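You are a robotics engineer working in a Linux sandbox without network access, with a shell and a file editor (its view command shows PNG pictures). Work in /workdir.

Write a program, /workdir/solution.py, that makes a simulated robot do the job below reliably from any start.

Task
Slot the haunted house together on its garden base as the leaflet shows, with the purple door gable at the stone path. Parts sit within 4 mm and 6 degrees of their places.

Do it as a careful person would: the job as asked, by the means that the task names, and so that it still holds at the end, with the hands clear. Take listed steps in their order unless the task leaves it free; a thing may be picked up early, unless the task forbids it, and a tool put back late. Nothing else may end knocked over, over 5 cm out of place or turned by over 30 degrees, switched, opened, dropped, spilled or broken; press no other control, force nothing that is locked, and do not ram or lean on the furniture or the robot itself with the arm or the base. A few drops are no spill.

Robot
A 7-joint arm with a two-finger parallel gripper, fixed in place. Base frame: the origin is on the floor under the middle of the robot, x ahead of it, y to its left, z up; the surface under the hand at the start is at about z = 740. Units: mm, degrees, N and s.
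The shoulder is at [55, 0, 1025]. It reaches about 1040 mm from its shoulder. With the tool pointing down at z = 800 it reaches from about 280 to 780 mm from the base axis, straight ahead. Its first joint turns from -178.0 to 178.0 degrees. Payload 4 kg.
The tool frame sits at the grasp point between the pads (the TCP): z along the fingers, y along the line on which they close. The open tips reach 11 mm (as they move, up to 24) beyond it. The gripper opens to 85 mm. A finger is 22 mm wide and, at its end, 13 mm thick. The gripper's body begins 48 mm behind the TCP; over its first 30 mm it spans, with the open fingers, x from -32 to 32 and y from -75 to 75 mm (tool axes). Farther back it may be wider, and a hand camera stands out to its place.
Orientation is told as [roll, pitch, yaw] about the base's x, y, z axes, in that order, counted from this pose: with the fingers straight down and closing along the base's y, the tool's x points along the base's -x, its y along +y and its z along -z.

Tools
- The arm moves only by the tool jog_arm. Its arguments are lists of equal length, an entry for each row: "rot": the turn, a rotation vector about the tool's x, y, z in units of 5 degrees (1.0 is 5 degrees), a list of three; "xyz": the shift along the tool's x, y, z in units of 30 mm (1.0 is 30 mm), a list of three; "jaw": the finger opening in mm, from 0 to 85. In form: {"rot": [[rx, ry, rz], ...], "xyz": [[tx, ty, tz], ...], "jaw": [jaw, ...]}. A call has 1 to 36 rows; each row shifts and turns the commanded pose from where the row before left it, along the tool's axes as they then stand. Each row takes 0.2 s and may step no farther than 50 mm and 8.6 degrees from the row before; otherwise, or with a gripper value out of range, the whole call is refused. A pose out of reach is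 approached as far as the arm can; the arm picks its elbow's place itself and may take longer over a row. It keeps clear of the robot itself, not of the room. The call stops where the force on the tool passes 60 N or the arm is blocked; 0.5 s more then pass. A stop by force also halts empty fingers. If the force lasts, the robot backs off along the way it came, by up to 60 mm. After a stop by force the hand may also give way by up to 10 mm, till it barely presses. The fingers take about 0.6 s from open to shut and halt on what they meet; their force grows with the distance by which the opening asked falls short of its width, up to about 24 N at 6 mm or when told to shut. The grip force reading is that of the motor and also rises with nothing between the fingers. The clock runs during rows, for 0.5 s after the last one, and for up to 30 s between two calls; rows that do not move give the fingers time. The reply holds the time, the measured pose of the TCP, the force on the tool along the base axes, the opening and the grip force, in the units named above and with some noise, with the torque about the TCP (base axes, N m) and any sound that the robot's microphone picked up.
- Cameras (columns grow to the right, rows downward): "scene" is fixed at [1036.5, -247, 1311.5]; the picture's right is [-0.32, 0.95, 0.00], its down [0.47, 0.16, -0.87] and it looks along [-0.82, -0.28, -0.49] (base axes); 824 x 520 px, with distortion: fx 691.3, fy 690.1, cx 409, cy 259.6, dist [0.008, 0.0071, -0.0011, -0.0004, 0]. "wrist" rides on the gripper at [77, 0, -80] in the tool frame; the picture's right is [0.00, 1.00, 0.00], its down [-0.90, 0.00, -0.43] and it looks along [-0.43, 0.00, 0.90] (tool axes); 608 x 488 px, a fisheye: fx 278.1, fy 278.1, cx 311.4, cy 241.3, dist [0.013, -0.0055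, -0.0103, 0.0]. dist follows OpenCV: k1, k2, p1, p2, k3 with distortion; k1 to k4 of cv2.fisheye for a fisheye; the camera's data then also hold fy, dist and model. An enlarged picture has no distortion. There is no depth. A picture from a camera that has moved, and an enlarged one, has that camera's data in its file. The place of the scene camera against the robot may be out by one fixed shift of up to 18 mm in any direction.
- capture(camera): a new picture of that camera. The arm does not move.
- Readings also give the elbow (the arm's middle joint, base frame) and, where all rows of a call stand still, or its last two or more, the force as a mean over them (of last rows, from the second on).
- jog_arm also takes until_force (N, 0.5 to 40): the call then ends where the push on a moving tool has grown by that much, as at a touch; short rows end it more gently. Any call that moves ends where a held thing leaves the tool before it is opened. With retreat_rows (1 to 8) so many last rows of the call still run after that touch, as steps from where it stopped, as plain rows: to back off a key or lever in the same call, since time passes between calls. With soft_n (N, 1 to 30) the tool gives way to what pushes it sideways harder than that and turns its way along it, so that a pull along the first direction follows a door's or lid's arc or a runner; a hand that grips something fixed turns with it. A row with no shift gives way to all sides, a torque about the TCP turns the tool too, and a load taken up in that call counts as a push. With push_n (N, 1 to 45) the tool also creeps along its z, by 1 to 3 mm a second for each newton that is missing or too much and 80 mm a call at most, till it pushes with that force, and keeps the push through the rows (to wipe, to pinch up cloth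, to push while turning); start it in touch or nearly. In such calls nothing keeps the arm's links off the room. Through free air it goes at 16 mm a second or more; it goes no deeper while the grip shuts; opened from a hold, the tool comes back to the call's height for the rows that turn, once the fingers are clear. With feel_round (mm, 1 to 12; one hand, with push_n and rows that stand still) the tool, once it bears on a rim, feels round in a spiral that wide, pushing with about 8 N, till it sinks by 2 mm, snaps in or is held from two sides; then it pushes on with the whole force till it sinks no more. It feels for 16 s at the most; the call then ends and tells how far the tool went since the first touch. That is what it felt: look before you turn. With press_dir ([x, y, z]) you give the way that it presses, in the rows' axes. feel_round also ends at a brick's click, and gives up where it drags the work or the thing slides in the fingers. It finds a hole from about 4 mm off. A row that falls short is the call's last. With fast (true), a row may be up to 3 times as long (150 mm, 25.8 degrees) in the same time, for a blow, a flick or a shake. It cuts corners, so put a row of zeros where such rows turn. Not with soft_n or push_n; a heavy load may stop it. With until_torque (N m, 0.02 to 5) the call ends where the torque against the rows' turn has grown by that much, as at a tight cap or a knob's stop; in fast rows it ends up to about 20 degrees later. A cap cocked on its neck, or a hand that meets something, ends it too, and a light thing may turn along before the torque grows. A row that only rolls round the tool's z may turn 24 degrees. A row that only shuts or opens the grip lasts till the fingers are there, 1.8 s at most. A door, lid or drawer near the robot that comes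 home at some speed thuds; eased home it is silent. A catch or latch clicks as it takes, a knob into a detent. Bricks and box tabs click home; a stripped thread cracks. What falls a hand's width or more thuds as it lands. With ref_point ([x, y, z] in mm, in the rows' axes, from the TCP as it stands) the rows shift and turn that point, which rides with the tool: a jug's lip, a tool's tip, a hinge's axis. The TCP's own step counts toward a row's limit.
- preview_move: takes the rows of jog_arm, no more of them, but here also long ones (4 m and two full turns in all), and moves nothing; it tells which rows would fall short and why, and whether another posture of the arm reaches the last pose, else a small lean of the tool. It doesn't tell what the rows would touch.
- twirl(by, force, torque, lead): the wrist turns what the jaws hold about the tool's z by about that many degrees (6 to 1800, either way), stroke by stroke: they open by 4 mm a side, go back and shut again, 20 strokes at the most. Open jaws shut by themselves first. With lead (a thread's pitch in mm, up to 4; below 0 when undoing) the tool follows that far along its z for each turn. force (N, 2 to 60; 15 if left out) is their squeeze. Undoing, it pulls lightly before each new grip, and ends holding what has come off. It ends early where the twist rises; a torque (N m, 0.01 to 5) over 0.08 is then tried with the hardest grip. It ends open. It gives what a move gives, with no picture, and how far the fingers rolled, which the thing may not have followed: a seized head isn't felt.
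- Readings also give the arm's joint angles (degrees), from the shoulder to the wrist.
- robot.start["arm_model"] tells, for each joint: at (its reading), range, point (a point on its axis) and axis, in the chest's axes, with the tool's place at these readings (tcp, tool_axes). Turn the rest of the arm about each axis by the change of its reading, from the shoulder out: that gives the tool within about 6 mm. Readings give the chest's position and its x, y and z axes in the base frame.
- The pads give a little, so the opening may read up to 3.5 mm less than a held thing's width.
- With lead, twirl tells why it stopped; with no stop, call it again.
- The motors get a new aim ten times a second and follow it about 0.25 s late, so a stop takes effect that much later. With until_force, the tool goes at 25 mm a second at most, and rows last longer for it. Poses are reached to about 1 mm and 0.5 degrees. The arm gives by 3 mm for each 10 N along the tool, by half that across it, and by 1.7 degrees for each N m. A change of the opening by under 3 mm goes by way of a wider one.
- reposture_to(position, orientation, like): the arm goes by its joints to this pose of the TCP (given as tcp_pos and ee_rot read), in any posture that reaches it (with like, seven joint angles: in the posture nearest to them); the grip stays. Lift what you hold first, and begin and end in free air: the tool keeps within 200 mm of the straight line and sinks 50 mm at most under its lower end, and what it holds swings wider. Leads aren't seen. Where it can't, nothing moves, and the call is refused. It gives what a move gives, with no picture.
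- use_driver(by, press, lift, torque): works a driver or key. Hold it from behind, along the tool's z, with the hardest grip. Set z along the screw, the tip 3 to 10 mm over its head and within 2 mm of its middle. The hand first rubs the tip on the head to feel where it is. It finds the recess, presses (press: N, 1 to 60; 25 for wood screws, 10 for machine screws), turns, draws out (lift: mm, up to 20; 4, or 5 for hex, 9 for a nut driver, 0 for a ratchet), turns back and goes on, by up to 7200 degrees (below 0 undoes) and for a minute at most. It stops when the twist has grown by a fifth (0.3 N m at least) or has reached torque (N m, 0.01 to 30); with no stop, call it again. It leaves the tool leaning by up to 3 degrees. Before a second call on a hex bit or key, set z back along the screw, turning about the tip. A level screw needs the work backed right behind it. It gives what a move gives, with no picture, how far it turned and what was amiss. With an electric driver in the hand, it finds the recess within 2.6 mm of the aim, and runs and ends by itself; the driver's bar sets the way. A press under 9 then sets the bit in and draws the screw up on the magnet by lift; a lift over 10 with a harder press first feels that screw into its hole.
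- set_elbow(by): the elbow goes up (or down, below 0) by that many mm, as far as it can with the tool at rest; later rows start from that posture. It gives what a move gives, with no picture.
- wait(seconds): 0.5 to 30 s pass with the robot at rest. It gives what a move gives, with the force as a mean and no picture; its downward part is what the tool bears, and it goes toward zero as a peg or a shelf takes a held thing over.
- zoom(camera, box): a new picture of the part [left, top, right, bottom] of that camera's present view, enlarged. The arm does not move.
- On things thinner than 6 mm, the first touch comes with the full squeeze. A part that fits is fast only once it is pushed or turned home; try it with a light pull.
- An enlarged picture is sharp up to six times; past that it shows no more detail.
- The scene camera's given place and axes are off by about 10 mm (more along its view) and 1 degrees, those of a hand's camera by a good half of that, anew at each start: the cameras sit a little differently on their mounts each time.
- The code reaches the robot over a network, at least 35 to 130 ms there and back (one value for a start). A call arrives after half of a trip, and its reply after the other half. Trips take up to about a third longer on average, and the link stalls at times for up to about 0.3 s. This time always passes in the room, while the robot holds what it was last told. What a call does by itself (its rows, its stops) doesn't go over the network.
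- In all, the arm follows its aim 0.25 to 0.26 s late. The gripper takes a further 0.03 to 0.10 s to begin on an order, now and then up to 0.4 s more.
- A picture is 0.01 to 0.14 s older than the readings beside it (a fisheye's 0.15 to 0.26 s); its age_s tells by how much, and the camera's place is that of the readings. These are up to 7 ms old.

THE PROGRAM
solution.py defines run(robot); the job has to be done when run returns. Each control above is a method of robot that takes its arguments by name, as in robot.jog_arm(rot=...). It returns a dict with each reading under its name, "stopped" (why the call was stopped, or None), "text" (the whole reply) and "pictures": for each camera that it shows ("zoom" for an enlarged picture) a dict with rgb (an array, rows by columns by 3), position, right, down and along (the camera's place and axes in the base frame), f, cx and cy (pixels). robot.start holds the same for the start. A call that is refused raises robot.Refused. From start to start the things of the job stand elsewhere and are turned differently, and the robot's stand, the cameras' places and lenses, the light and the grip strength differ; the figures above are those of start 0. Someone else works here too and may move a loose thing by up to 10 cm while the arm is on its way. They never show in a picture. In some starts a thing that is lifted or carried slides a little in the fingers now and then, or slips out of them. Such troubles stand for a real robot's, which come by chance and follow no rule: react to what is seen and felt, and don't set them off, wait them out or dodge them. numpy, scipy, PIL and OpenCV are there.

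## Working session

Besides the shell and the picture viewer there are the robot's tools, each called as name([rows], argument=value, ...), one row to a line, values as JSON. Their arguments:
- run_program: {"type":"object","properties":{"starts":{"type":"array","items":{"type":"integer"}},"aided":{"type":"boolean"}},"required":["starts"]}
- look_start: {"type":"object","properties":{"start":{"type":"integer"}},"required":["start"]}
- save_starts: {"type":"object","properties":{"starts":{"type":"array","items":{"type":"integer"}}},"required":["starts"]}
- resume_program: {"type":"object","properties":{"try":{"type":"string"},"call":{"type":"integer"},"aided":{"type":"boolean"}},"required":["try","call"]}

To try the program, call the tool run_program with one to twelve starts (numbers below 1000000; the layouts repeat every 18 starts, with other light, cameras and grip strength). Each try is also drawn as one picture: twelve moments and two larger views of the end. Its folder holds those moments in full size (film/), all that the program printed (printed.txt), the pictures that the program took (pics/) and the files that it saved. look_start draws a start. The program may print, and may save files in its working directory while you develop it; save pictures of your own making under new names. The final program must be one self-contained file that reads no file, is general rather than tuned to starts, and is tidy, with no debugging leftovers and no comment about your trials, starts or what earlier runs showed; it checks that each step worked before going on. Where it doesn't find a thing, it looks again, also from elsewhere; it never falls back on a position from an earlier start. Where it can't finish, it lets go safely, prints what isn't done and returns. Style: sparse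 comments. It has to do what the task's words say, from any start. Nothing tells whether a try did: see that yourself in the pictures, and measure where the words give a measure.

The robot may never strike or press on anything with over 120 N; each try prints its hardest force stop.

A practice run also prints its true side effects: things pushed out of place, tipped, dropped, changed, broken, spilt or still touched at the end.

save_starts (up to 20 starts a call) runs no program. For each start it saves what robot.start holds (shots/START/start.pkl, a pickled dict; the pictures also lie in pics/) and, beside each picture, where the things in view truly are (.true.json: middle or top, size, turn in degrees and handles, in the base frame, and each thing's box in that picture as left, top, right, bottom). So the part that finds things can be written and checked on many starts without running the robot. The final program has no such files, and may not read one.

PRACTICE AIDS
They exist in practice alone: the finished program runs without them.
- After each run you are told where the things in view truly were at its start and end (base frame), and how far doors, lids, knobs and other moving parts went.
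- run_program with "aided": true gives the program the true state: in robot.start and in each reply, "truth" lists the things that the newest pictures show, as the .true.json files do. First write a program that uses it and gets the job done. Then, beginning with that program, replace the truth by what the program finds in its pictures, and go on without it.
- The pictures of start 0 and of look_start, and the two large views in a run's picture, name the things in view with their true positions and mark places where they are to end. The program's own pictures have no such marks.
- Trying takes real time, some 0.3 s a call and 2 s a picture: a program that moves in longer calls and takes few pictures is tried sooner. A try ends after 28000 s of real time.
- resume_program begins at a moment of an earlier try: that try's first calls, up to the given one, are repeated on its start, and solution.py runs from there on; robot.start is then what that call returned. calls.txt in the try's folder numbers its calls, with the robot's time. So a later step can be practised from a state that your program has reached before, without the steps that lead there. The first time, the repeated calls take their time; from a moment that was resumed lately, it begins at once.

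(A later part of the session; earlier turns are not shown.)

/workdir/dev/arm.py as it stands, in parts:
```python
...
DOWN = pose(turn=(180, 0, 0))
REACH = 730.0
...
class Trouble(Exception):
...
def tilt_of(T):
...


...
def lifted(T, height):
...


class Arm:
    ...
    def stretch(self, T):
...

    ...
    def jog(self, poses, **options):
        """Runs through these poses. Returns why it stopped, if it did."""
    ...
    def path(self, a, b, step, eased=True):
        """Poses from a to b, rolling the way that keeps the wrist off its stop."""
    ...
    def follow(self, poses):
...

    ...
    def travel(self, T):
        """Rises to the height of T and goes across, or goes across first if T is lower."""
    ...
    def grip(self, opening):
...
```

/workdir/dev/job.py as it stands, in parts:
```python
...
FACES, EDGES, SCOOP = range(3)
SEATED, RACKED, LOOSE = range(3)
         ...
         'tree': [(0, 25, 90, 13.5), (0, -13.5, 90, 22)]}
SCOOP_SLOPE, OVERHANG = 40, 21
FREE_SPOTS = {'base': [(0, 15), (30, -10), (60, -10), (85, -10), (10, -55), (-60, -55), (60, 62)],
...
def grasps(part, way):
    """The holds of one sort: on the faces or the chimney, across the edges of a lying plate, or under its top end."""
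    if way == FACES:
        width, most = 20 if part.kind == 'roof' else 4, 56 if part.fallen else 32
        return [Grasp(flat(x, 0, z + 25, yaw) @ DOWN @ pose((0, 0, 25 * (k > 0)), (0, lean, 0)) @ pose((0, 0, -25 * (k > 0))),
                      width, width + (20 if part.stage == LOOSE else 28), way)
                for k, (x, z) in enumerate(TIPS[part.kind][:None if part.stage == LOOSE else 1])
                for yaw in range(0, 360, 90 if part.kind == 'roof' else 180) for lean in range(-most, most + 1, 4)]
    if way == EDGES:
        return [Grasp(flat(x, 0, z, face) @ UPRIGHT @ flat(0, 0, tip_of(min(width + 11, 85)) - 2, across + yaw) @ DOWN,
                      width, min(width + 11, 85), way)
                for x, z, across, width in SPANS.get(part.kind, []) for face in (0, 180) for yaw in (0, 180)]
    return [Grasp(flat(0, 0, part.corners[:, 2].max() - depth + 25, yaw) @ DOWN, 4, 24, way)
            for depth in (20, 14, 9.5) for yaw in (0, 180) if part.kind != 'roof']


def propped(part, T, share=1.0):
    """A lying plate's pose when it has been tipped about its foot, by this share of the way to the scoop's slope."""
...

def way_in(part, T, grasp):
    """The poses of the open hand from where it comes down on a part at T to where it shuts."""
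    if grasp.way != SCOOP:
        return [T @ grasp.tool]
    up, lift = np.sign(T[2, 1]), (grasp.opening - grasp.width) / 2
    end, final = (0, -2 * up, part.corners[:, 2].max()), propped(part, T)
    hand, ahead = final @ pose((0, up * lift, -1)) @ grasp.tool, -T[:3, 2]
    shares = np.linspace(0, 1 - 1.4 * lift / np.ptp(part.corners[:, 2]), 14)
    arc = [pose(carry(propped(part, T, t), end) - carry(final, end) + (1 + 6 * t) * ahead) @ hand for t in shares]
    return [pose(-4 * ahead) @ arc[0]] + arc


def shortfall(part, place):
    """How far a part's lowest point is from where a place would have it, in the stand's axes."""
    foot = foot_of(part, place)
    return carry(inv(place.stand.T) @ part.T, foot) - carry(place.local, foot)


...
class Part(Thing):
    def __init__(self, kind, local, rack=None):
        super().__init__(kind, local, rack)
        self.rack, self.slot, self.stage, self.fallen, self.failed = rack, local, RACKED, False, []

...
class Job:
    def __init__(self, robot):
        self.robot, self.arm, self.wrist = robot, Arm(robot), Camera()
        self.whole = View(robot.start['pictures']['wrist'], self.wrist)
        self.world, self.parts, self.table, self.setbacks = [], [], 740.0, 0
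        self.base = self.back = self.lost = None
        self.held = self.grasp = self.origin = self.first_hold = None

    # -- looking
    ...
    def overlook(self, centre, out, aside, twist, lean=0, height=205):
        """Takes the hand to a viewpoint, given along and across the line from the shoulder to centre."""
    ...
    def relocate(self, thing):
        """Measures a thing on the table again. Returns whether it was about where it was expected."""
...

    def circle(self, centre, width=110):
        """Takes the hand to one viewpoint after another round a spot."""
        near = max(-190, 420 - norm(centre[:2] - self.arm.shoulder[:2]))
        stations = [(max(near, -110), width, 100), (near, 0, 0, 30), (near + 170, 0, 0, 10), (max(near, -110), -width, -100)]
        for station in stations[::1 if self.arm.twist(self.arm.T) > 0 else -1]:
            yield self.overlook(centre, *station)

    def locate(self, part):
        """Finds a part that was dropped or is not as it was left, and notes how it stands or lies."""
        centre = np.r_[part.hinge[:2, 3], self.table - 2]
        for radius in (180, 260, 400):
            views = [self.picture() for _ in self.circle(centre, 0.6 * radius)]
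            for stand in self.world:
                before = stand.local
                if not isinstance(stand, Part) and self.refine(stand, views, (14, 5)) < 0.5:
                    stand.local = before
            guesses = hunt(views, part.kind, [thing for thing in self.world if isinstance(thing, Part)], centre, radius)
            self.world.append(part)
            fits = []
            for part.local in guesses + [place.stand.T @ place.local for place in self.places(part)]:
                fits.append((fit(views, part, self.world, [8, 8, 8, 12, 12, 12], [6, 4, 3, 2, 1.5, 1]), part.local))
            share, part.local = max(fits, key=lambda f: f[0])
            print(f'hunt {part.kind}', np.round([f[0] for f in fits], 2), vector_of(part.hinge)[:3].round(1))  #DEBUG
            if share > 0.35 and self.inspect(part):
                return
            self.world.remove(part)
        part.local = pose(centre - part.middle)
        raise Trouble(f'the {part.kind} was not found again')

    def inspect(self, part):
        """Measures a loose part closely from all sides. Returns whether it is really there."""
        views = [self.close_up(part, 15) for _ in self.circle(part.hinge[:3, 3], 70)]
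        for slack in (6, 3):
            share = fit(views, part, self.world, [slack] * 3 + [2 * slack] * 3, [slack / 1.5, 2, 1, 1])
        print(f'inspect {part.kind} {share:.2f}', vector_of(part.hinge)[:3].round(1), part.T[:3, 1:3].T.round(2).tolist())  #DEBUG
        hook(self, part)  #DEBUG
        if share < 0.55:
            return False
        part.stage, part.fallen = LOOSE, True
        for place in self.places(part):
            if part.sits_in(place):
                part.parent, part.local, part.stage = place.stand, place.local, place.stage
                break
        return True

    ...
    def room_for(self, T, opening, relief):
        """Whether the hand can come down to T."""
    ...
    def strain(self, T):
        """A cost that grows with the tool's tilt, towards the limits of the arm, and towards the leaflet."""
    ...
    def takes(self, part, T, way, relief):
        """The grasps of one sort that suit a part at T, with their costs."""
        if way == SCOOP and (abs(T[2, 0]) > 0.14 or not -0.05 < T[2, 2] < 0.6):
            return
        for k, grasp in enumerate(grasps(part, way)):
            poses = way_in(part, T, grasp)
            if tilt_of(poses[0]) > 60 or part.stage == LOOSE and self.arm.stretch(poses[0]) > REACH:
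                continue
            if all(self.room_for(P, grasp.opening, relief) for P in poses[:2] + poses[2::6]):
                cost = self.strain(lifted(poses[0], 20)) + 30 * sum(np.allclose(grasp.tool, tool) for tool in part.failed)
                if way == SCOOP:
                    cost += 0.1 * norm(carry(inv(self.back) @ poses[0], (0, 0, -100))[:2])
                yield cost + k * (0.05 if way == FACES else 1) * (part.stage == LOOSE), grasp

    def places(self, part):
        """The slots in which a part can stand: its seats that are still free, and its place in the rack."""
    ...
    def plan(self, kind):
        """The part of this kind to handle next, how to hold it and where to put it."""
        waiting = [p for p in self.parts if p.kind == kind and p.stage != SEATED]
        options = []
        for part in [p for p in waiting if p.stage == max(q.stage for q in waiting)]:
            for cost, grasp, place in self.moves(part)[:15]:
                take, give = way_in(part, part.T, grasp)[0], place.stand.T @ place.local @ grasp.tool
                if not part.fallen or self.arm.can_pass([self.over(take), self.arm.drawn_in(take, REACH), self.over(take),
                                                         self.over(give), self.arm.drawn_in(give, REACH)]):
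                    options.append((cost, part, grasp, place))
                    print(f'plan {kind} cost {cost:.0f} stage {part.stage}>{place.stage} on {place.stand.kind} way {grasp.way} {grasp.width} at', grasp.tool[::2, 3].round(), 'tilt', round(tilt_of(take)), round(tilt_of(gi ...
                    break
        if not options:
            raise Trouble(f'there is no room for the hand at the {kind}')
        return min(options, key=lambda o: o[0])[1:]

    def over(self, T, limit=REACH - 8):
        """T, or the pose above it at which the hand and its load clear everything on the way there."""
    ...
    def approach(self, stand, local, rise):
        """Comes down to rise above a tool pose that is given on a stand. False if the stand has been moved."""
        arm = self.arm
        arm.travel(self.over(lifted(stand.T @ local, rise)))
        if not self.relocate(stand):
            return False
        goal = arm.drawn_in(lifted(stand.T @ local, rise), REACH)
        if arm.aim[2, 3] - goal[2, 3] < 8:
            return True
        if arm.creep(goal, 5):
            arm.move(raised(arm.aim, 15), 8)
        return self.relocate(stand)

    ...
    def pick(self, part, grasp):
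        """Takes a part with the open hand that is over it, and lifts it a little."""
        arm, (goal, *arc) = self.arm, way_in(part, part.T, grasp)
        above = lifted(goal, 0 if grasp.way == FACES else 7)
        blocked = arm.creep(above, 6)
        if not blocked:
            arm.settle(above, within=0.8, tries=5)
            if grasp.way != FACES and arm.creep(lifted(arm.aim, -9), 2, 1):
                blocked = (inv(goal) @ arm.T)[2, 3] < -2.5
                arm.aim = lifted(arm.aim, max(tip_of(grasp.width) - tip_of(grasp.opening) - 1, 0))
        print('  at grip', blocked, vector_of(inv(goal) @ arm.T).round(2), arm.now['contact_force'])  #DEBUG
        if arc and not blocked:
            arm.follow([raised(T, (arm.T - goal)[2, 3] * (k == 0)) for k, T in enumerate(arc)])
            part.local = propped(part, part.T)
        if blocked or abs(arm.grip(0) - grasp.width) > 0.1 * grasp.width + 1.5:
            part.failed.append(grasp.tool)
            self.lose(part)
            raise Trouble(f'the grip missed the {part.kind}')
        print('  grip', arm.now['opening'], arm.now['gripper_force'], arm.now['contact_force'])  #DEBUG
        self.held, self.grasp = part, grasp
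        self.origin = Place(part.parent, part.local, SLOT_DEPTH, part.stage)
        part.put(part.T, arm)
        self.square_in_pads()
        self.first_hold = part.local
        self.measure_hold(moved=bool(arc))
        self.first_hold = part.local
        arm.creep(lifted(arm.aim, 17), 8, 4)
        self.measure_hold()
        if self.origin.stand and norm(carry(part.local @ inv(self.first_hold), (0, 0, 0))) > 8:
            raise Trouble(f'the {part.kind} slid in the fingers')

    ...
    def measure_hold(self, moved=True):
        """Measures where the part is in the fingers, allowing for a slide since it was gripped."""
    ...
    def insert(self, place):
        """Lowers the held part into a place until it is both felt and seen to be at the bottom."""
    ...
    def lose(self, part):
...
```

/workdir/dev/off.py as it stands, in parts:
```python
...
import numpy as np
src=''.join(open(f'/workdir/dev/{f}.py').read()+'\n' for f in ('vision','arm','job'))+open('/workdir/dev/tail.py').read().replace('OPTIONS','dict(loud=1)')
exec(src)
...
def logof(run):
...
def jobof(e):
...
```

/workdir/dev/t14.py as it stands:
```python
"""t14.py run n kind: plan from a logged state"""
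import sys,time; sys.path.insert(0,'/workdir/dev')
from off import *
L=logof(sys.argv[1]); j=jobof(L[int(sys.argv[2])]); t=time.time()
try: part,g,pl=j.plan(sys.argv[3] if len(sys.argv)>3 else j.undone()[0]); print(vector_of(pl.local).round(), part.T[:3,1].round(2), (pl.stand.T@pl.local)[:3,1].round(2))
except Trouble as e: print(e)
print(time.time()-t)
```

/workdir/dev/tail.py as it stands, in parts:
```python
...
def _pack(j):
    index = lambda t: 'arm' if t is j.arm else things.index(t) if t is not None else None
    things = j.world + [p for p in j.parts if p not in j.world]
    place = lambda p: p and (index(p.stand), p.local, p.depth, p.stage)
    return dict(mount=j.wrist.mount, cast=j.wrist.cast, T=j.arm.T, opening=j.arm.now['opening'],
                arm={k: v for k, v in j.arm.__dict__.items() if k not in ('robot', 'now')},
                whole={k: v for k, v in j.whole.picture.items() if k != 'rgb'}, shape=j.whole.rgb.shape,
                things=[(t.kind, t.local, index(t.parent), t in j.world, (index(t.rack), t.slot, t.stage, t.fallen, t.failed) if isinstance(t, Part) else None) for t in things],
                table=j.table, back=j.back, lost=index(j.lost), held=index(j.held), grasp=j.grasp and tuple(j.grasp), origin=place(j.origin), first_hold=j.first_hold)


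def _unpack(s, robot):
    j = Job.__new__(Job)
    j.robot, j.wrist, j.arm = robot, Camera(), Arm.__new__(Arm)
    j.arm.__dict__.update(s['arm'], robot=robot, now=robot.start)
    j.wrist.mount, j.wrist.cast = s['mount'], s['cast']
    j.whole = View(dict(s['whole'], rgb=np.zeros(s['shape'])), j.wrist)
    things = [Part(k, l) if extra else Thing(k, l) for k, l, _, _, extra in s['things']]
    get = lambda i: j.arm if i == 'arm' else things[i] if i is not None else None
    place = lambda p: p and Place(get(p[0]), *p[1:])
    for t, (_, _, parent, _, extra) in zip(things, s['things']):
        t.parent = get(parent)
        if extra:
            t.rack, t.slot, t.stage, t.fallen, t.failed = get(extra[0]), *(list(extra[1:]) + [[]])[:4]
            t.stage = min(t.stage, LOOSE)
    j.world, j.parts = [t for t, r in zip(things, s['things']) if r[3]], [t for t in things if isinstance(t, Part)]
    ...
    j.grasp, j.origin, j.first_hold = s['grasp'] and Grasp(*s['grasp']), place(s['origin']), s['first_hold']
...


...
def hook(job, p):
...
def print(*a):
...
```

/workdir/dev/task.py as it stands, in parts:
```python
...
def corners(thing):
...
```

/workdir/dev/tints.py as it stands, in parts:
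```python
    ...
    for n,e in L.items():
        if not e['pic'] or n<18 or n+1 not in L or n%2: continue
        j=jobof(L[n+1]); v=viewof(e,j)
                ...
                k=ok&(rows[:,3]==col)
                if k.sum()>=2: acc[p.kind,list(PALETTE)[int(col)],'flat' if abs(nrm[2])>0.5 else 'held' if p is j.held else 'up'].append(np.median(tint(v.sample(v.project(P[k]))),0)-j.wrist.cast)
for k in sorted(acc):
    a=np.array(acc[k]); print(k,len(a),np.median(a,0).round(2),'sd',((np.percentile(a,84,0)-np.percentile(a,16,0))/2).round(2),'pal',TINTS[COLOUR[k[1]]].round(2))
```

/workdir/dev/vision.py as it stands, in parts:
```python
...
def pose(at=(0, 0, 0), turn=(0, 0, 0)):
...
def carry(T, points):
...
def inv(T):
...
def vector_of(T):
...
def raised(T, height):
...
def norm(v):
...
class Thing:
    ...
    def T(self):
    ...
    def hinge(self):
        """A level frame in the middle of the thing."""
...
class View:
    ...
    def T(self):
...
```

View /workdir/dev/m.png

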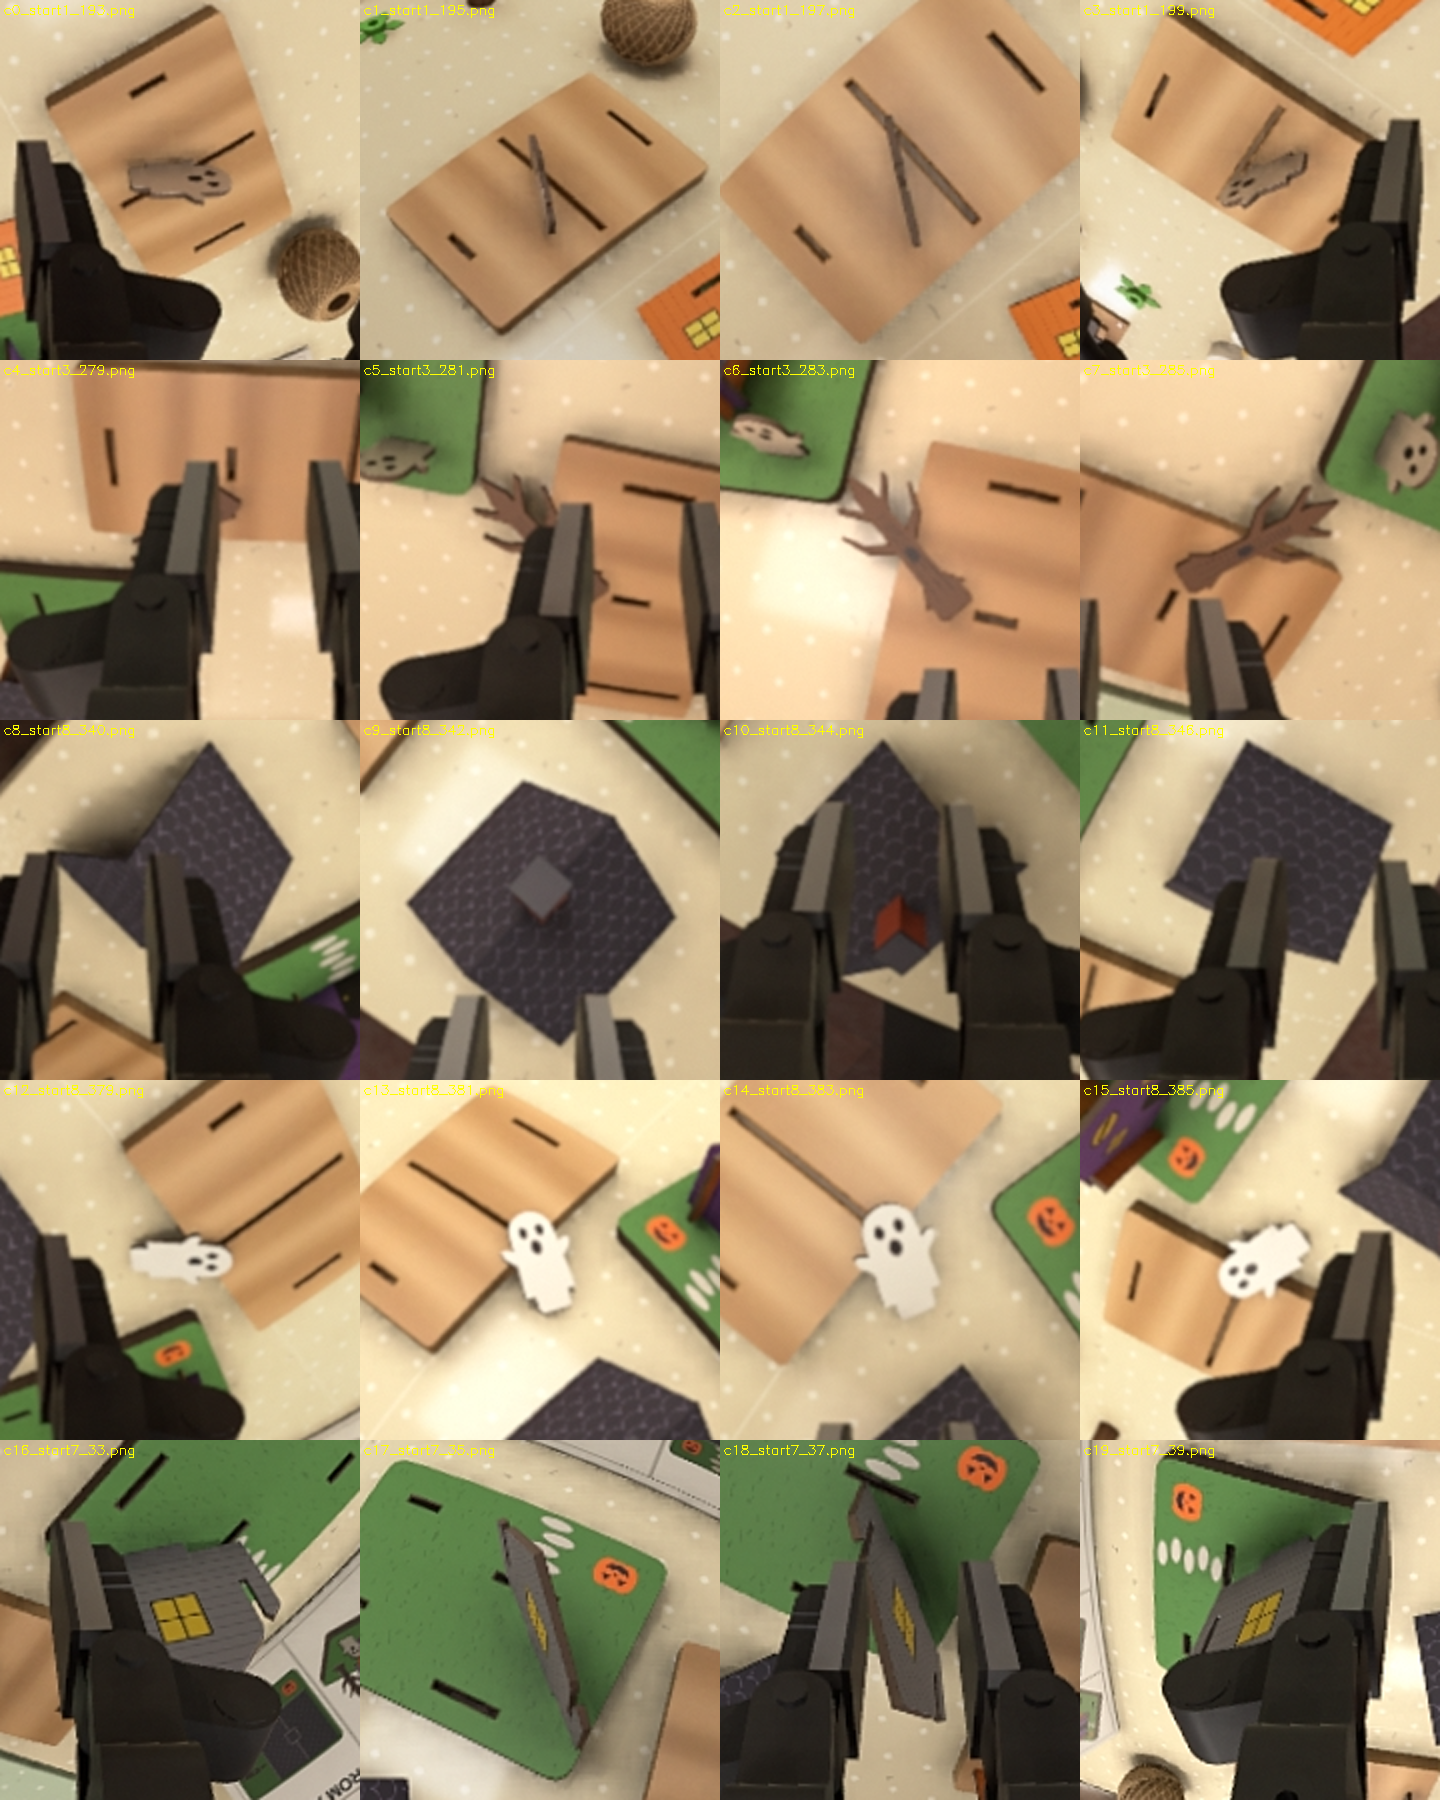

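```bash
cd /workdir; sed -i "s/acc\[p.kind,list(PALETTE)\[int(col)\],'flat' if abs(nrm\[2\])>0.5 else 'held' if p is j.held else 'up'\]/acc[p.kind,list(PALETTE)[int(col)],'under' if nrm[2]*np.sign(c)<-0.3 else 'flat' if abs(nrm[2])>0.85 else 'mid' if abs(nrm[2])>0.3 else 'held' if p is j.held else 'up']/; s/or n%2: continue/or n%3: continue/" dev/tints.py; sed -i "s/print(k,len(a),np.median(a,0).round(2),/m=np.median(a,0); g=m[2]-(m[0]+m[1])\/3; print(k,len(a),(np.exp([g+m[0],g,g+m[1]])-10).round(),m.round(2),/" dev/tints.py; python3 dev/tints.py 017_start1 017_start5 017_start6 017_start7 017_start8 017_start11 2>&1 | cut -c1-150
```

```text
('door gable', 'black', 'flat') 5 [43. 41. 40.] [ 0.03 -0.01  3.94] sd [0.01 0.01 0.1 ] pal [ 0.15 -0.17  3.63]
('door gable', 'black', 'up') 57 [22. 20. 15.] [ 0.04 -0.19  3.36] sd [0.08 0.1  0.18] pal [ 0.15 -0.17  3.63]
('door gable', 'purple', 'flat') 6 [100.  73. 131.] [0.28 0.53 4.69] sd [0.03 0.07 0.21] pal [0.47 0.56 4.37]
('door gable', 'purple', 'up') 61 [55. 37. 60.] [0.32 0.4  4.09] sd [0.04 0.06 0.16] pal [0.47 0.56 4.37]
('door gable', 'yellow', 'flat') 5 [187. 168.  58.] [ 0.1  -0.96  4.9 ] sd [0.01 0.03 0.08] pal [ 0.29 -1.13  4.63]
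('door gable', 'yellow', 'up') 50 [119. 102.  40.] [ 0.15 -0.79  4.5 ] sd [0.03 0.29 0.23] pal [ 0.29 -1.13  4.63]
('ghost', 'black', 'flat') 86 [156. 151. 123.] [ 0.03 -0.19  5.03] sd [0.03 0.07 0.42] pal [ 0.15 -0.17  3.63]
('ghost', 'black', 'mid') 1 [31. 30. 29.] [ 0.02 -0.02  3.69] sd [0. 0. 0.] pal [ 0.15 -0.17  3.63]
('ghost', 'black', 'up') 24 [29. 24. 16.] [ 0.14 -0.27  3.48] sd [0.1  0.04 0.47] pal [ 0.15 -0.17  3.63]
('ghost', 'white', 'flat') 94 [172. 144. 104.] [ 0.17 -0.3   4.99] sd [0.08 0.11 0.15] pal [ 0.1  -0.15  4.96]
('ghost', 'white', 'mid') 1 [137. 137. 123.] [ 0.   -0.1   4.96] sd [0. 0. 0.] pal [ 0.1  -0.15  4.96]
('ghost', 'white', 'up') 26 [113. 101.  78.] [ 0.1  -0.23  4.67] sd [0.08 0.03 0.2 ] pal [ 0.1  -0.15  4.96]
('roof', 'slate', 'held') 7 [45. 43. 45.] [0.05 0.04 3.99] sd [0.02 0.01 0.15] pal [0.1  0.11 4.15]
('roof', 'slate', 'up') 165 [48. 46. 48.] [0.05 0.04 4.05] sd [0.01 0.02 0.14] pal [0.1  0.11 4.15]
('side', 'orange', 'flat') 10 [183. 107.  47.] [ 0.5  -0.72  4.69] sd [0.03 0.12 0.06] pal [ 0.74 -0.93  4.27]
('side', 'orange', 'mid') 1 [179.  97.  31.] [ 0.57 -0.96  4.54] sd [0. 0. 0.] pal [ 0.74 -0.93  4.27]
('side', 'orange', 'up') 113 [96. 51. 16.] [ 0.55 -0.84  4.01] sd [0.07 0.08 0.3 ] pal [ 0.74 -0.93  4.27]
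('side', 'yellow', 'flat') 8 [184. 172.  73.] [ 0.06 -0.78  4.96] sd [0.03 0.1  0.1 ] pal [ 0.29 -1.13  4.63]
('side', 'yellow', 'mid') 1 [191. 169.  50.] [ 0.11 -1.1   4.86] sd [0. 0. 0.] pal [ 0.29 -1.13  4.63]
('side', 'yellow', 'up') 87 [122. 101.  34.] [ 0.18 -0.92  4.46] sd [0.05 0.13 0.26] pal [ 0.29 -1.13  4.63]
('tree', 'bark', 'flat') 60 [86. 70. 55.] [ 0.19 -0.2   4.37] sd [0.01 0.01 0.08] pal [ 0.41 -0.36  3.78]
('tree', 'bark', 'mid') 3 [55. 39. 25.] [ 0.28 -0.35  3.88] sd [0.03 0.01 0.11] pal [ 0.41 -0.36  3.78]
('tree', 'bark', 'up') 33 [41. 28. 15.] [ 0.31 -0.39  3.6 ] sd [0.05 0.04 0.24] pal [ 0.41 -0.36  3.78]
('window gable', 'grey', 'flat') 12 [115. 115. 117.] [-0.    0.02  4.83] sd [0.   0.   0.12] pal [ 0.15 -0.05  4.54]
('window gable', 'grey', 'mid') 1 [95. 95. 96.] [0.   0.01 4.66] sd [0. 0. 0.] pal [ 0.15 -0.05  4.54]
('window gable', 'grey', 'up') 73 [58. 59. 51.] [-0.01 -0.12  4.19] sd [0.05 0.04 0.19] pal [ 0.15 -0.05  4.54]
('window gable', 'yellow', 'flat') 9 [186. 167.  58.] [ 0.1  -0.96  4.89] sd [0.01 0.07 0.06] pal [ 0.29 -1.13  4.63]
('window gable', 'yellow', 'mid') 1 [164. 144.  40.] [ 0.13 -1.13  4.7 ] sd [0. 0. 0.] pal [ 0.29 -1.13  4.63]
('window gable', 'yellow', 'up') 51 [116. 104.  27.] [ 0.1  -1.14  4.39] sd [0.02 0.09 0.1 ] pal [ 0.29 -1.13  4.63]
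```

```bash
cd /workdir; sed -n '/DROP window/,/DROP door/p' runs/017_start8/dbg.txt | grep -v -E "preview|truth|relocate|entry" | sed -E 's/ +/ /g' | cut -c1-150; echo; sed -n '/DROP window/,/DROP door/p' runs/017_start11/dbg.txt | grep -v -E "preview|truth|relocate|entry|hold" | sed -E 's/ +/ /g' | cut -c1-150; echo;  sed -n '/DROP door/,$p' runs/017_start13/dbg.txt | grep -v -E "preview|entry" | sed -E 's/ +/ /g' | cut -c1-150 | head -40
```

```text
[27 52s] DROP window gable 0 0.58 [ 113. -603. 857.]
[28 54s] !! 28 heard: thud
[29 56s] Setback: the window gable slipped
[39 74s] hunt window gable [0.7 0.49 0.6 0.2 0.23 0.17 0.3 0.22 0.1 0.12] [ 113.2 -693.4 740.4]
[47 98s] inspect window gable 0.76 [ 112.8 -692.9 742.1] [[0.0, 0.0, -1.0], [0.04, -1.0, -0.0]]
[48 98s] plan window gable cost 245 stage 2>2 on base way 1 79.4 at [ 0. 83.] tilt 0 0 stretch 724 645 twist -2 117
[57 120s] at grip False [ 0.16 0.73 1.68 -0.02 0.03 -0.31] [-0.6, 0.1, 0.3]
[58 122s] grip 79.2 29.9 [-0.8, -1.2, 3.9]
[59 122s] hold 0.80 [0.8] [-1.07 0.24 0.46 -0.14 -0. 1.27]
[61 124s] hold 0.92 [0.92] [-0.12 0.21 0.88 0.03 -0.1 -0.05]
[64 134s] laid 12.88493047918439 [ 0.7 1.24 -0.11] 79.2
[74 153s] inspect window gable 0.77 [ 340.1 -592.8 757.2] [[0.0, -0.0, -1.0], [0.58, 0.81, 0.0]]
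[75 153s] plan window gable cost 138 stage 2>1 on rack way 2 4 at [ 0. 138.] tilt 50 0 stretch 575 632 twist -157 85
[83 174s] at grip False [ 0.9 0.33 2.56 -0. -0.15 0.04] [0.8, 0.1, 1.2]
[85 179s] grip 4.0 26.5 [-0.3, -0.6, 0.1]
[86 179s] hold 0.69 [0.57 0.59 0.59 0.69 0.66 0.64 0.26] [ 0.24 -0.59 -9.44 -1.02 -0.5 0.53]
[88 181s] hold 0.80 [0.72 0.65 0.8 0.8 ] [ 0.22 0.32 -2.56 -0.08 -0.42 -0.15]
[94 200s] hold 0.86 [0.85 0.86 0.86 0.86] [-0.04 0.12 -0.08 0.54 0.18 -0.25]
[99 209s] down True [ 0.14 -0.67 -1.92] [-0.5, -0.8, -0.6]
[101 209s] hold 0.12 [0.1 0.07 0.12 0.08] [-0.09 -0.63 3.28 -0.85 0.23 0.6 ]
[101 209s] seated True [ 0.09 -3.49 1.38]
[104 212s] hold 0.12 [0.08 0.12 0.12 0.12] [ 0.22 0. -0.39 0.02 -0.23 -0.02]
[108 218s] down True [ 0.88 -0.15 12.46] [0.2, -0.2, 0.9]
[110 218s] hold 0.23 [0.1 0.11 0.12 0.23] [ 0.01 0.26 -0.78 0.42 -0.02 -0.2 ]
[110 218s] seated True [ 1.01 1.2 11.69]
[113 221s] hold 0.83 [0.09 0.09 0.18 0.83] [ 0.12 0.43 0.37 0.75 0.02 -0.47]
[116 227s] down True [0.31 0.82 0.06] [0.5, 0.2, 0.2]
[118 227s] hold 0.93 [0.86 0.93 0.93 0.92] [-0.31 0.02 0.24 -0.32 -0.21 -0. ]
[118 227s] seated True [ 0.72 -0.1 0.3 ]
[123 233s] check 0.80 [ 0.13 -0.12 0.31 0.01 0.14 0.14]
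[124 233s] plan window gable cost 23 stage 1>0 on base way 0 4 at [ 0. 94.] tilt 16 16 stretch 617 700 twist 85 58
[132 245s] at grip False [ 0.09 0.01 0.2 0.29 -0. -0.32] [0.2, 0.7, 0.3]
[133 246s] grip 3.9 26.2 [0.3, 0.2, 0.3]
[134 246s] hold 0.79 [0.79] [ 0.18 0.02 -0.01 -0.02 -0.11 -0.04]
[136 248s] hold 0.79 [0.77 0.78 0.79 0.79 0.78 0.78 0.6 0.33 0.28 0.25 0.27 0.26 0.23 0.17 0.15] [ 0.47 0.01 0.19 -0.04 -0.27 -0.07]
[141 259s] hold 0.88 [0.85 0.88 0.88 0.88 0.88 0.87 0.62 0.4 0.37 0.26 0.24 0.27 0.18 0.17 0.15] [-0.21 0.04 -0.49 0.03 0.22 0.03]
[146 267s] down True [0.24 0.81 9.38] [0.9, 0.4, -0.2]
[148 267s] hold 0.84 [0.83 0.83 0.84 0.84 0.83 0.82 0.6 0.42 0.38 0.25 0.23 0.25 0.18 0.16 0.11] [-0.07 -0.21 0.25 -0.03 -0.03 0.06]
[148 267s] seated True [0.35 0.34 9.63]
[151 270s] hold 0.88 [0.85 0.88 0.88 0.88 0.88 0.87 0.6 0.4 0.37 0.3 0.22 0.27 0.2 0.18 0.16] [-0.03 0.26 -1.86 0.08 0.05 -0.08]
[154 278s] down True [ 0.06 0.32 -2.13] [0.2, 0.3, 0.3]
[156 278s] hold 0.86 [0.81 0.82 0.83 0.83 0.86 0.83 0.65 0.5 0.31 0.22 0.24 0.19 0.17 0.14 0.11] [ 0.3 0.15 0.87 0.01 -0.13 -0.02]
[156 278s] seated True [ 0.5 0.27 -1.26]
[161 285s] check 0.82 [ 0.04 0.07 -0.06 -0.02 -0.02 -0.14]
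[161 285s] plan door gable cost 20 stage 1>0 on base way 0 4 at [ 0. 94.] tilt 12 12 stretch 703 645 twist 49 54
[168 296s] at grip False [ 0.4 0.55 -0.26 0.29 0.2 0.06] [-0.7, -0.7, -0.8]
[169 297s] grip 4.1 25.8 [0.0, 0.8, -0.4]
[170 297s] hold 0.91 [0.91] [ 0.36 -0.03 0.01 0.06 -0.05 -0.05]
[172 299s] hold 0.93 [0.92 0.87 0.93 0.9 0.64 0.59 0.53 0.29 0.25 0.23 0.21 0.26 0.25 0.23 0.22 0.2 ] [ 0.15 0.01 0.76 -0.03 -0.04 -0.05]
[173 303s] DROP door gable 0 0.52 [ 490. -573. 847.]

[27 49s] DROP window gable 0 0.67 [ 114. -553. 867.]
[28 51s] !! 28 heard: thud
[29 52s] Setback: the window gable slipped
[39 69s] hunt window gable [0.73 0.23 0.25 0.17 0.42 0.16 0.15 0.13 0.11 0.13] [ 89.4 -616.3 749.6]
[47 96s] inspect window gable 0.90 [ 88.7 -616. 751.8] [[0.03, -0.16, 0.99], [-0.2, -0.97, -0.16]]
[48 96s] plan window gable cost 143 stage 2>2 on base way 1 70.9 at [54. 35.] tilt 10 0 stretch 668 613 twist -110 61
[57 124s] at grip False [-0.79 -0.63 0.91 0.04 -0.01 -0.09] [-0.2, 0.5, 1.0]
[58 126s] grip 70.7 22.5 [0.2, -0.9, 7.4]
[64 138s] laid 12.86286777276996 [0.86 1.09 0.67] 70.7
[74 158s] inspect window gable 0.81 [ 277.2 -582.6 757.9] [[0.0, -0.0, 1.0], [0.24, 0.97, 0.0]]
[75 158s] plan window gable cost 94 stage 2>1 on rack way 2 4 at [ 0. 138.] tilt 50 0 stretch 409 587 twist 52 -90
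[82 182s] at grip False [-0.77 -0.34 2.02 -0.1 -0.1 -0.09] [0.3, 0.6, 0.0]
[84 186s] grip 3.8 19.0 [-0.7, -0.6, -0.3]
[97 213s] down True [ 0.7 0.48 -0.55] [0.0, -0.4, 0.3]
[99 213s] seated True [-0.56 -0.03 -0.59]
[104 219s] check 0.91 [ 0.39 0.09 -0.49 0.11 -0.03 0.26]
[105 219s] plan window gable cost 49 stage 1>0 on base way 0 4 at [ 0. 94.] tilt 24 24 stretch 586 712 twist 89 77
[112 235s] at grip False [-0.47 -0.24 -0.41 -0.03 -0.1 0.07] [-0.7, 0.3, -0.3]
[113 236s] grip 3.7 19.1 [0.1, -0.7, -0.1]
[125 257s] down True [ 0.06 -0.33 1.14] [0.2, 0.4, 2.1]
[127 257s] seated True [0.36 0.15 0.19]
[132 264s] check 0.93 [-0.08 0.04 -0.16 -0.04 0.12 -0.2 ]
[132 264s] plan door gable cost 30 stage 1>0 on base way 0 4 at [ 0. 94.] tilt 24 24 stretch 698 636 twist 53 76
[139 274s] at grip False [ 0.07 -0.58 -0.17 -0.04 0.1 0.08] [-0.6, 0.4, -0.3]
[140 275s] grip 3.9 19.0 [0.3, -0.7, 0.7]
[146 287s] DROP door gable 2 0.63 [ 340. -582. 817.]

[123 238s] DROP door gable 2 0.63 [ 254. -585. 817.]
[125 241s] Setback: the door gable slipped
[135 260s] hunt door gable [0.84 0.31 0.84 0.84 0.18 0.13 0.24 0.84 0.07 0. ] [ 210.6 -615.4 757. ]
[143 284s] inspect door gable 0.80 [ 210. -615. 757.4] [[-0.01, -0.0, 1.0], [-0.79, -0.62, -0.01]]
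[143 284s] truth: est-true [-0.2 -0. 0.9] tilt est/true 90.7 90 
[144 284s] plan door gable cost 223 stage 2>2 on rack way 1 40 at [ 0. -13.] tilt 1 0 stretch 610 590 twist 108 86
[146 289s] relocate door gable 0.84 [ 0.44 -0. -0.14 0. 0.06 -0. ]
[148 295s] relocate door gable 0.75 [-0.16 0.01 0.65 0. 0.01 -0. ]
[152 301s] at grip False [-0.2 -0.52 0.08 0.05 0.13 0.23] [0.0, 0.0, 0.9]
[153 302s] grip 40.2 38.8 [-0.9, -0.9, 2.7]
[154 302s] hold 0.56 [0.56] [-0.52 -0.13 0.49 1. -1.08 -0.38]
[154 302s] truth: est-true [-0.5 0.8 -0.2] tilt est/true 89.6 90 
[156 304s] hold 0.66 [0.66] [-0.04 -0.01 0.2 -0. -1.2 -0.29]
[156 304s] truth: est-true [-0.8 1.4 1. ] tilt est/true 88.5 90 
[159 316s] laid 98.20163008938357 [ 1.3 -0.38 0.99] 40.2
[169 334s] inspect door gable 0.89 [ -7.4 -582. 757.3] [[-0.0, 0.0, 1.0], [-1.0, 0.06, -0.0]]
[169 334s] truth: est-true [ 0.4 -0.1 0.1] tilt est/true 90.0 90 
[170 334s] plan door gable cost 71 stage 2>0 on base way 2 4 at [ 0. 138.] tilt 50 0 stretch 679 649 twist 10 66
[172 343s] relocate door gable 0.81 [-0.01 -0. -0.2 -0. -0.07 0. ]
[174 350s] relocate door gable 0.91 [-0.27 0. 0.34 0. 0.04 -0. ]
[178 355s] at grip False [ 0.59 0.79 2.37 0.1 0.03 -0.13] [-1.2, -0.7, -0.5]
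[180 360s] Setback: the grip missed the door gable
[190 383s] hunt door gable [0.79 0.79 0.38 0.76 0.17 0.2 0.46 0.23 0.05 0.05 0. 0. ] [ 20.5 -584.3 757.8]
[198 409s] inspect door gable 0.81 [ 20.2 -583.4 757.4] [[-0.0, 0.0, -1.0], [-1.0, 0.06, 0.0]]
[198 409s] truth: est-true [0.1 0. 0.6] tilt est/true 89.9 90 
[199 409s] plan door gable cost 143 stage 2>2 on rack way 1 70.9 at [-54. 35.] tilt 0 0 stretch 641 640 twist -1 1
[201 417s] relocate door gable 0.85 [ 0.19 -0. -0.32 0. -0.04 0. ]
[203 423s] relocate door gable 0.82 [-0.03 0. 0.1 0. -0.04 0. ]
[207 429s] at grip False [ 0.79 1.08 1.99 0.14 -0.2 -0.01] [0.2, 0.1, -0.4]
[208 430s] grip 70.6 39.2 [0.5, 0.0, -0.7]
[209 430s] hold 0.63 [0.63] [-0.58 0.24 0.32 -0.24 -0.87 0.48]
[209 430s] truth: est-true [-0.2 0.5 -0. ] tilt est/true 89.8 90 
[211 432s] hold 0.69 [0.69] [ 0.1 0.32 0.21 0.14 -0.1 0.1 ]
[211 432s] truth: est-true [0.6 0.2 0.7] tilt est/true 89.9 90 
[214 438s] laid 11.999977380174641 [0.09 0.52 0.34] 70.6
[224 459s] inspect door gable 0.86 [ -6.6 -581.8 757.8] [[-0.0, -0.0, -1.0], [-1.0, 0.07, 0.0]]
[224 459s] truth: est-true [ 0.7 -0.3 0.4] tilt est/true 89.9 90 
[225 459s] plan door gable cost 72 stage 2>0 on base way 2 4 at [ 0. 138.] tilt 50 0 stretch 677 655 twist 10 63
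[227 468s] relocate door gable 0.84 [-0.23 0. 0.29 0. 0.03 -0. ]
[229 474s] relocate door gable 0.81 [ 0.7 0. 2.02 -0. -0.28 0. ]
```

```bash
cd /workdir; python3 - <<'E'
s=open('dev/job.py').read()
a=s.index("def way_in("); b=s.index("def shortfall(")
s=s[:a]+'''def scooping(part, T, grasp, share):
    """The tool's pose, at its final slope, with the end of the lying plate between the pads."""
    end, final = (0, -2 * np.sign(T[2, 1]), part.corners[:, 2].max()), propped(part, T)
    return pose(carry(propped(part, T, share), end) - carry(final, end)) @ final @ grasp.tool


def way_in(part, T, grasp):
    """Where the open hand comes down on a part at T."""
    if grasp.way != SCOOP:
        return T @ grasp.tool
    under = propped(part, T)[:3, 1] * np.sign(T[2, 1]) * (grasp.opening - grasp.width) / 2
    return pose(under + SCOOP_RUN * T[:3, 2]) @ scooping(part, T, grasp, 0)


'''+s[b:]
s=s.replace("SCOOP_SLOPE, OVERHANG = 40, 21","SCOOP_SLOPE, SCOOP_RUN, OVERHANG = 40, 4, 21")
s=s.replace("@ DOWN, 4, 24, way)","@ DOWN, 4, 22, way)")
s=s.replace("""            poses = way_in(part, T, grasp)
            if tilt_of(poses[0]) > 60 or part.stage == LOOSE and self.arm.stretch(poses[0]) > REACH:
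                continue
            if all(self.room_for(P, grasp.opening, relief) for P in poses[:2] + poses[2::6]):
                cost = self.strain(lifted(poses[0], 20)) + 30 * sum(np.allclose(grasp.tool, tool) for tool in part.failed)
                if way == SCOOP:
                    cost += 0.1 * norm(carry(inv(self.back) @ poses[0], (0, 0, -100))[:2])
""","""            take = way_in(part, T, grasp)
            if tilt_of(take) > 60 or part.stage == LOOSE and self.arm.stretch(take) > REACH:
                continue
            later = [scooping(part, T, grasp, share) for share in (0.3, 1) if way == SCOOP]
            if all(self.room_for(P, grasp.opening, relief) for P in [take] + later):
                cost = self.strain(lifted(take, 20)) + self.chance.uniform(0, 25 * part.misses)
                if way == SCOOP:
                    cost += 0.1 * norm(carry(inv(self.back) @ take, (0, 0, -100))[:2])
""")
s=s.replace("way_in(part, part.T, grasp)[0]","way_in(part, part.T, grasp)")
s=s.replace("self.fallen, self.failed = rack, local, RACKED, False, []","self.fallen, self.misses = rack, local, RACKED, False, 0")
s=s.replace("        self.base = self.back = self.lost = None\n","        self.base = self.back = self.lost = None\n        self.chance = np.random.default_rng(0)\n")
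s=s.replace("arm, (goal, *arc) = self.arm, way_in(part, part.T, grasp)","arm, goal = self.arm, way_in(part, part.T, grasp)")
a=s.index("        if arc and not blocked:"); b=s.index("            self.lose(part)\n            raise Trouble(f'the grip missed")
s=s[:a]+'''        if not blocked and grasp.way == SCOOP:
            arm.follow([pose(-(SCOOP_RUN + 2) * part.T[:3, 2]) @ raised(goal, (arm.T - goal)[2, 3] + 0.5)])
            arm.grip(0)
            print('  pinch', arm.now['opening'], arm.now['gripper_force'], arm.now['contact_force'])  #DEBUG
            hook(self, part)  #DEBUG
            shift = pose(arm.aim[:3, 3] - scooping(part, part.T, grasp, 0.1)[:3, 3])
            arm.jog([shift @ scooping(part, part.T, grasp, share) for share in np.r_[0.15:1.05:12j]])
            part.local = arm.aim @ inv(grasp.tool)
        if blocked or abs(arm.grip(0) - grasp.width) > 0.1 * grasp.width + 1.5:
            part.misses += 1
'''+s[b:]
s=s.replace("self.measure_hold(moved=bool(arc))","self.measure_hold(moved=grasp.way == SCOOP)")
# loose parts have just been inspected
s=s.replace("""        arm.travel(self.over(lifted(stand.T @ local, rise)))
        if not self.relocate(stand):
            return False
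""","""        arm.travel(self.over(lifted(stand.T @ local, rise)))
        if isinstance(stand, Part) and stand.stage == LOOSE:
            return True
        if not self.relocate(stand):
            return False
""")
a=s.index("    def circle(self"); b=s.index("    def locate(self")
s=s[:a]+'''    def circle(self, centre, width):
        """Takes the hand to one viewpoint after another round a spot."""
        near = max(-190, 400 - norm(centre[:2] - self.arm.shoulder[:2]))
        for out, aside, lean in ((100, width, 10), (0, 0, 30), (100, -width, 10), (170, 0, 0)):
            yield self.overlook(centre, near + out, aside, 0, lean)

'''+s[b:]
s=s.replace("self.circle(centre, 0.6 * radius)","self.circle(centre, 0.8 * radius)").replace("self.circle(part.hinge[:3, 3], 70)","self.circle(part.hinge[:3, 3], 120)")
open('dev/job.py','w').write(s)
s=open('dev/tail.py').read()
s=s.replace("t.fallen, t.failed) if","t.fallen, t.misses) if").replace("t.fallen, t.failed = get(extra[0]), *(list(extra[1:]) + [[]])[:4]","t.fallen, t.misses = get(extra[0]), *(list(extra[1:]) + [0])[:4]\n            t.misses = t.misses if isinstance(t.misses, int) else 0")
s=s.replace("    j.wrist.mount, j.wrist.cast = s['mount'], s['cast']\n","    j.wrist.mount, j.wrist.cast, j.chance = s['mount'], s['cast'], np.random.default_rng(0)\n")
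open('dev/tail.py','w').write(s)
E
python3 dev/t14.py 017_start13 170; python3 dev/t14.py 017_start6 195 side;  python3 dev/mk.py "dict(steps=['window gable','door gable'],loud=1)" 017_start13 169; python3 - <<'E'
import sys; sys.path.insert(0,'/workdir/dev')
from off import *
L=logof('017_start6'); j=jobof(L[195])
for p in j.parts: print(p.kind,p.stage,vector_of(inv(j.base.T)@p.T).round(1))
p=[p for p in j.parts if p.kind=='side' and p.stage==2]
print([ (vector_of(pl.local).round(),norm(carry(pl.stand.T@pl.local,p[0].corners)-carry(p[0].T,p[0].corners)).max()) for pl in j.places(p[0])] if p else '')
E
```

```text
plan door gable cost 71 stage 2>0 on base way 2 4 at [  0. 138.] tilt 50 0 stretch 681 649 twist 11 66
[-28. -20.   0.   0.   0. 180.] [-0.  0.  1.] [0.11 0.99 0.  ]
0.5129663944244385
there is no room for the hand at the side
0.21739554405212402
tree 1 [201.8 -31.3   0.    0.    0.   -1.9]
side 1 [ 199.3 -106.3  -12.     0.     0.    -1.9]
ghost 1 [-206.8 -125.9    0.     0.     0.    -1.5]
roof 1 [ -40.  -183.8  -16.     0.     0.    71. ]
window gable 0 [-28.  56.   0.   0.   0. 180.]
door gable 0 [-28. -20.   0.   0.   0.   0.]
side 0 [-70.  18.   0.   0.   0.  90.]
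```

resume_program(try="017_start13", call=169, aided=true)

```text
start 13: the program ran to its end; ended at 533 s after 93 calls; force stops 0; side effects: none; picture: runs/018_start13/film.png
truly, at the start (base frame, mm): garden base middle [224.0, -608.0, 748.0], turned 174.0 degrees; door gable middle [425.0, -582.0, 811.0], turned 175.0 degrees; window gable middle [7.0, -584.0, 811.0], turned 177.0 degrees; bare tree middle [11.0, -509.0, 796.0], turned 177.0 degrees; ghost middle [439.0, -433.0, 778.0], turned 175.0 degrees; house side middle [432.0, -508.0, 779.0], turned 175.0 degrees; house side middle [15.0, -434.0, 779.0], turned 177.0 degrees; house roof middle [199.0, -409.0, 789.0], turned -82.0 degrees; slotted block middle [11.0, -509.0, 748.0], turned 177.0 degrees
truly, at the end (base frame, mm): garden base middle [224.0, -608.0, 748.0], turned 174.0 degrees; door gable middle [254.0, -591.0, 811.0], turned -6.0 degrees; window gable middle [246.0, -667.0, 811.0], turned -7.0 degrees; bare tree middle [11.0, -512.0, 796.0], turned 177.0 degrees; ghost middle [439.0, -433.0, 778.0], turned 175.0 degrees; house side middle [432.0, -508.0, 779.0], turned 175.0 degrees; house side middle [15.0, -437.0, 779.0], turned 177.0 degrees; house roof middle [199.0, -409.0, 789.0], turned -82.0 degrees; slotted block middle [11.0, -512.0, 748.0], turned 177.0 degrees; slotted block middle [432.0, -508.0, 748.0], turned 175.0 degrees; leaflet middle [182.0, -844.0, 873.0], turned 171.0 degrees
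-0.39, -0.7, -0.6], [-0.1, -0.62, 0.78]]
[206 422s]      truth: est-true [ 0.5 -0.2 -0.4] tilt est/true 38.7 39 
[207 422s]     preview every row is in reach
[207 422s] plan door gable cost 241 stage 2>2 on base way 1 70.9 at [54. 35.] tilt 53 0 stretch 456 683 twist -113 58
[212 441s]   at grip False [-0.58  0.99  2.89  0.23  0.11 -0.16] [0.7, -0.5, -0.4]
[213 442s]   grip 70.7 38.8 [0.6, 0.2, 1.2]
[214 442s]   hold 0.75 [0.75] [-1.22 -0.15  0.48 -0.37 -0.13  0.75]
[214 442s]      truth: est-true [-0.5  0.2 -0.6] tilt est/true 38.7 39 
[216 444s]   hold 0.71 [0.71] [ 0.28  0.32  0.37 -0.3  -0.06 -0.26]
[216 444s]      truth: est-true [-0.2  0.5 -0.5] tilt est/true 39.1 39 
[220 460s]   laid 90.29822313744683 [-0.25  0.76  5.43] 70.7
[230 475s] inspect door gable 0.89 [ 303.  -589.4  757.7] [[0.0, 0.0, -1.0], [0.13, 0.99, 0.0]]
[230 475s]      truth: est-true [-0.7 -0.3  0.1] tilt est/true 89.9 90 
[231 475s]     preview every row is in reach
[231 475s] plan door gable cost 68 stage 2>0 on base way 2 4 at [  0. 138.] tilt 50 0 stretch 400 649 twist 57 65
[236 493s]   at grip False [ 0.09  1.15  2.11 -0.1   0.02 -0.12] [-0.3, 0.6, 0.7]
[238 495s]   pinch 8.9 38.4 [-0.6, -0.2, 3.6]
[238 495s]      truth: est-true [0.2 3.7 8.3] tilt est/true 89.9 87 <<<<<
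[240 498s]   grip 4.2 34.7 [0.2, -0.1, -0.6]
[241 498s]   hold 0.85 [0.77 0.79 0.85 0.79 0.61] [ 0.27  0.25 -2.28  0.67 -0.55 -0.14]
[241 498s]      truth: est-true [-1.5  0.2 -1.6] tilt est/true 50.8 51 
[243 501s]   hold 0.88 [0.86 0.88 0.86 0.86] [-0.07 -0.1   2.05  0.02  0.5   0.1 ]
[243 501s]      truth: est-true [-0.3 -0.5  0.3] tilt est/true 50.8 51 
[245 506s]   relocate base 0.74 [ 0.22 -0.25  0.    0.    0.    0.01]
[247 512s]   relocate base 0.84 [-0.47 -0.25  0.    0.    0.   -0.05]
[248 512s]   hold 0.91 [0.73 0.85 0.91 0.91] [-0.02  0.02 -0.01 -0.26  0.09  0.04]
[248 512s]      truth: est-true [-0.2 -0.1 -0.4] tilt est/true 0.1 0 
[252 517s]   entry [-0.39 -0.27 15.04] [-0.02 -0.16  0.22]
[253 520s]   down True [-0.27 -0.53  0.44] [0.4, -1.1, 0.1]
[254 520s]   relocate base 0.82 [-0.05  0.07  0.    0.    0.   -0.03]
[255 520s]   hold 0.92 [0.77 0.79 0.92 0.92] [ 0.28  0.13 -2.95  0.13 -0.89 -0.09]
[255 520s]      truth: est-true [-1.  -0.1 -2.3] tilt est/true 0.9 0 <<<<<
[255 520s]   seated True [ 2.39 -0.16 -2.48]
[259 526s]   relocate base 0.87 [-0.07 -0.55  0.    0.    0.    0.05]
[260 526s]   check 0.91 [-0.33 -0.27  0.18  0.02 -0.1   0.04]
[262 533s] The house is together.
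real 216 cpu 39
```

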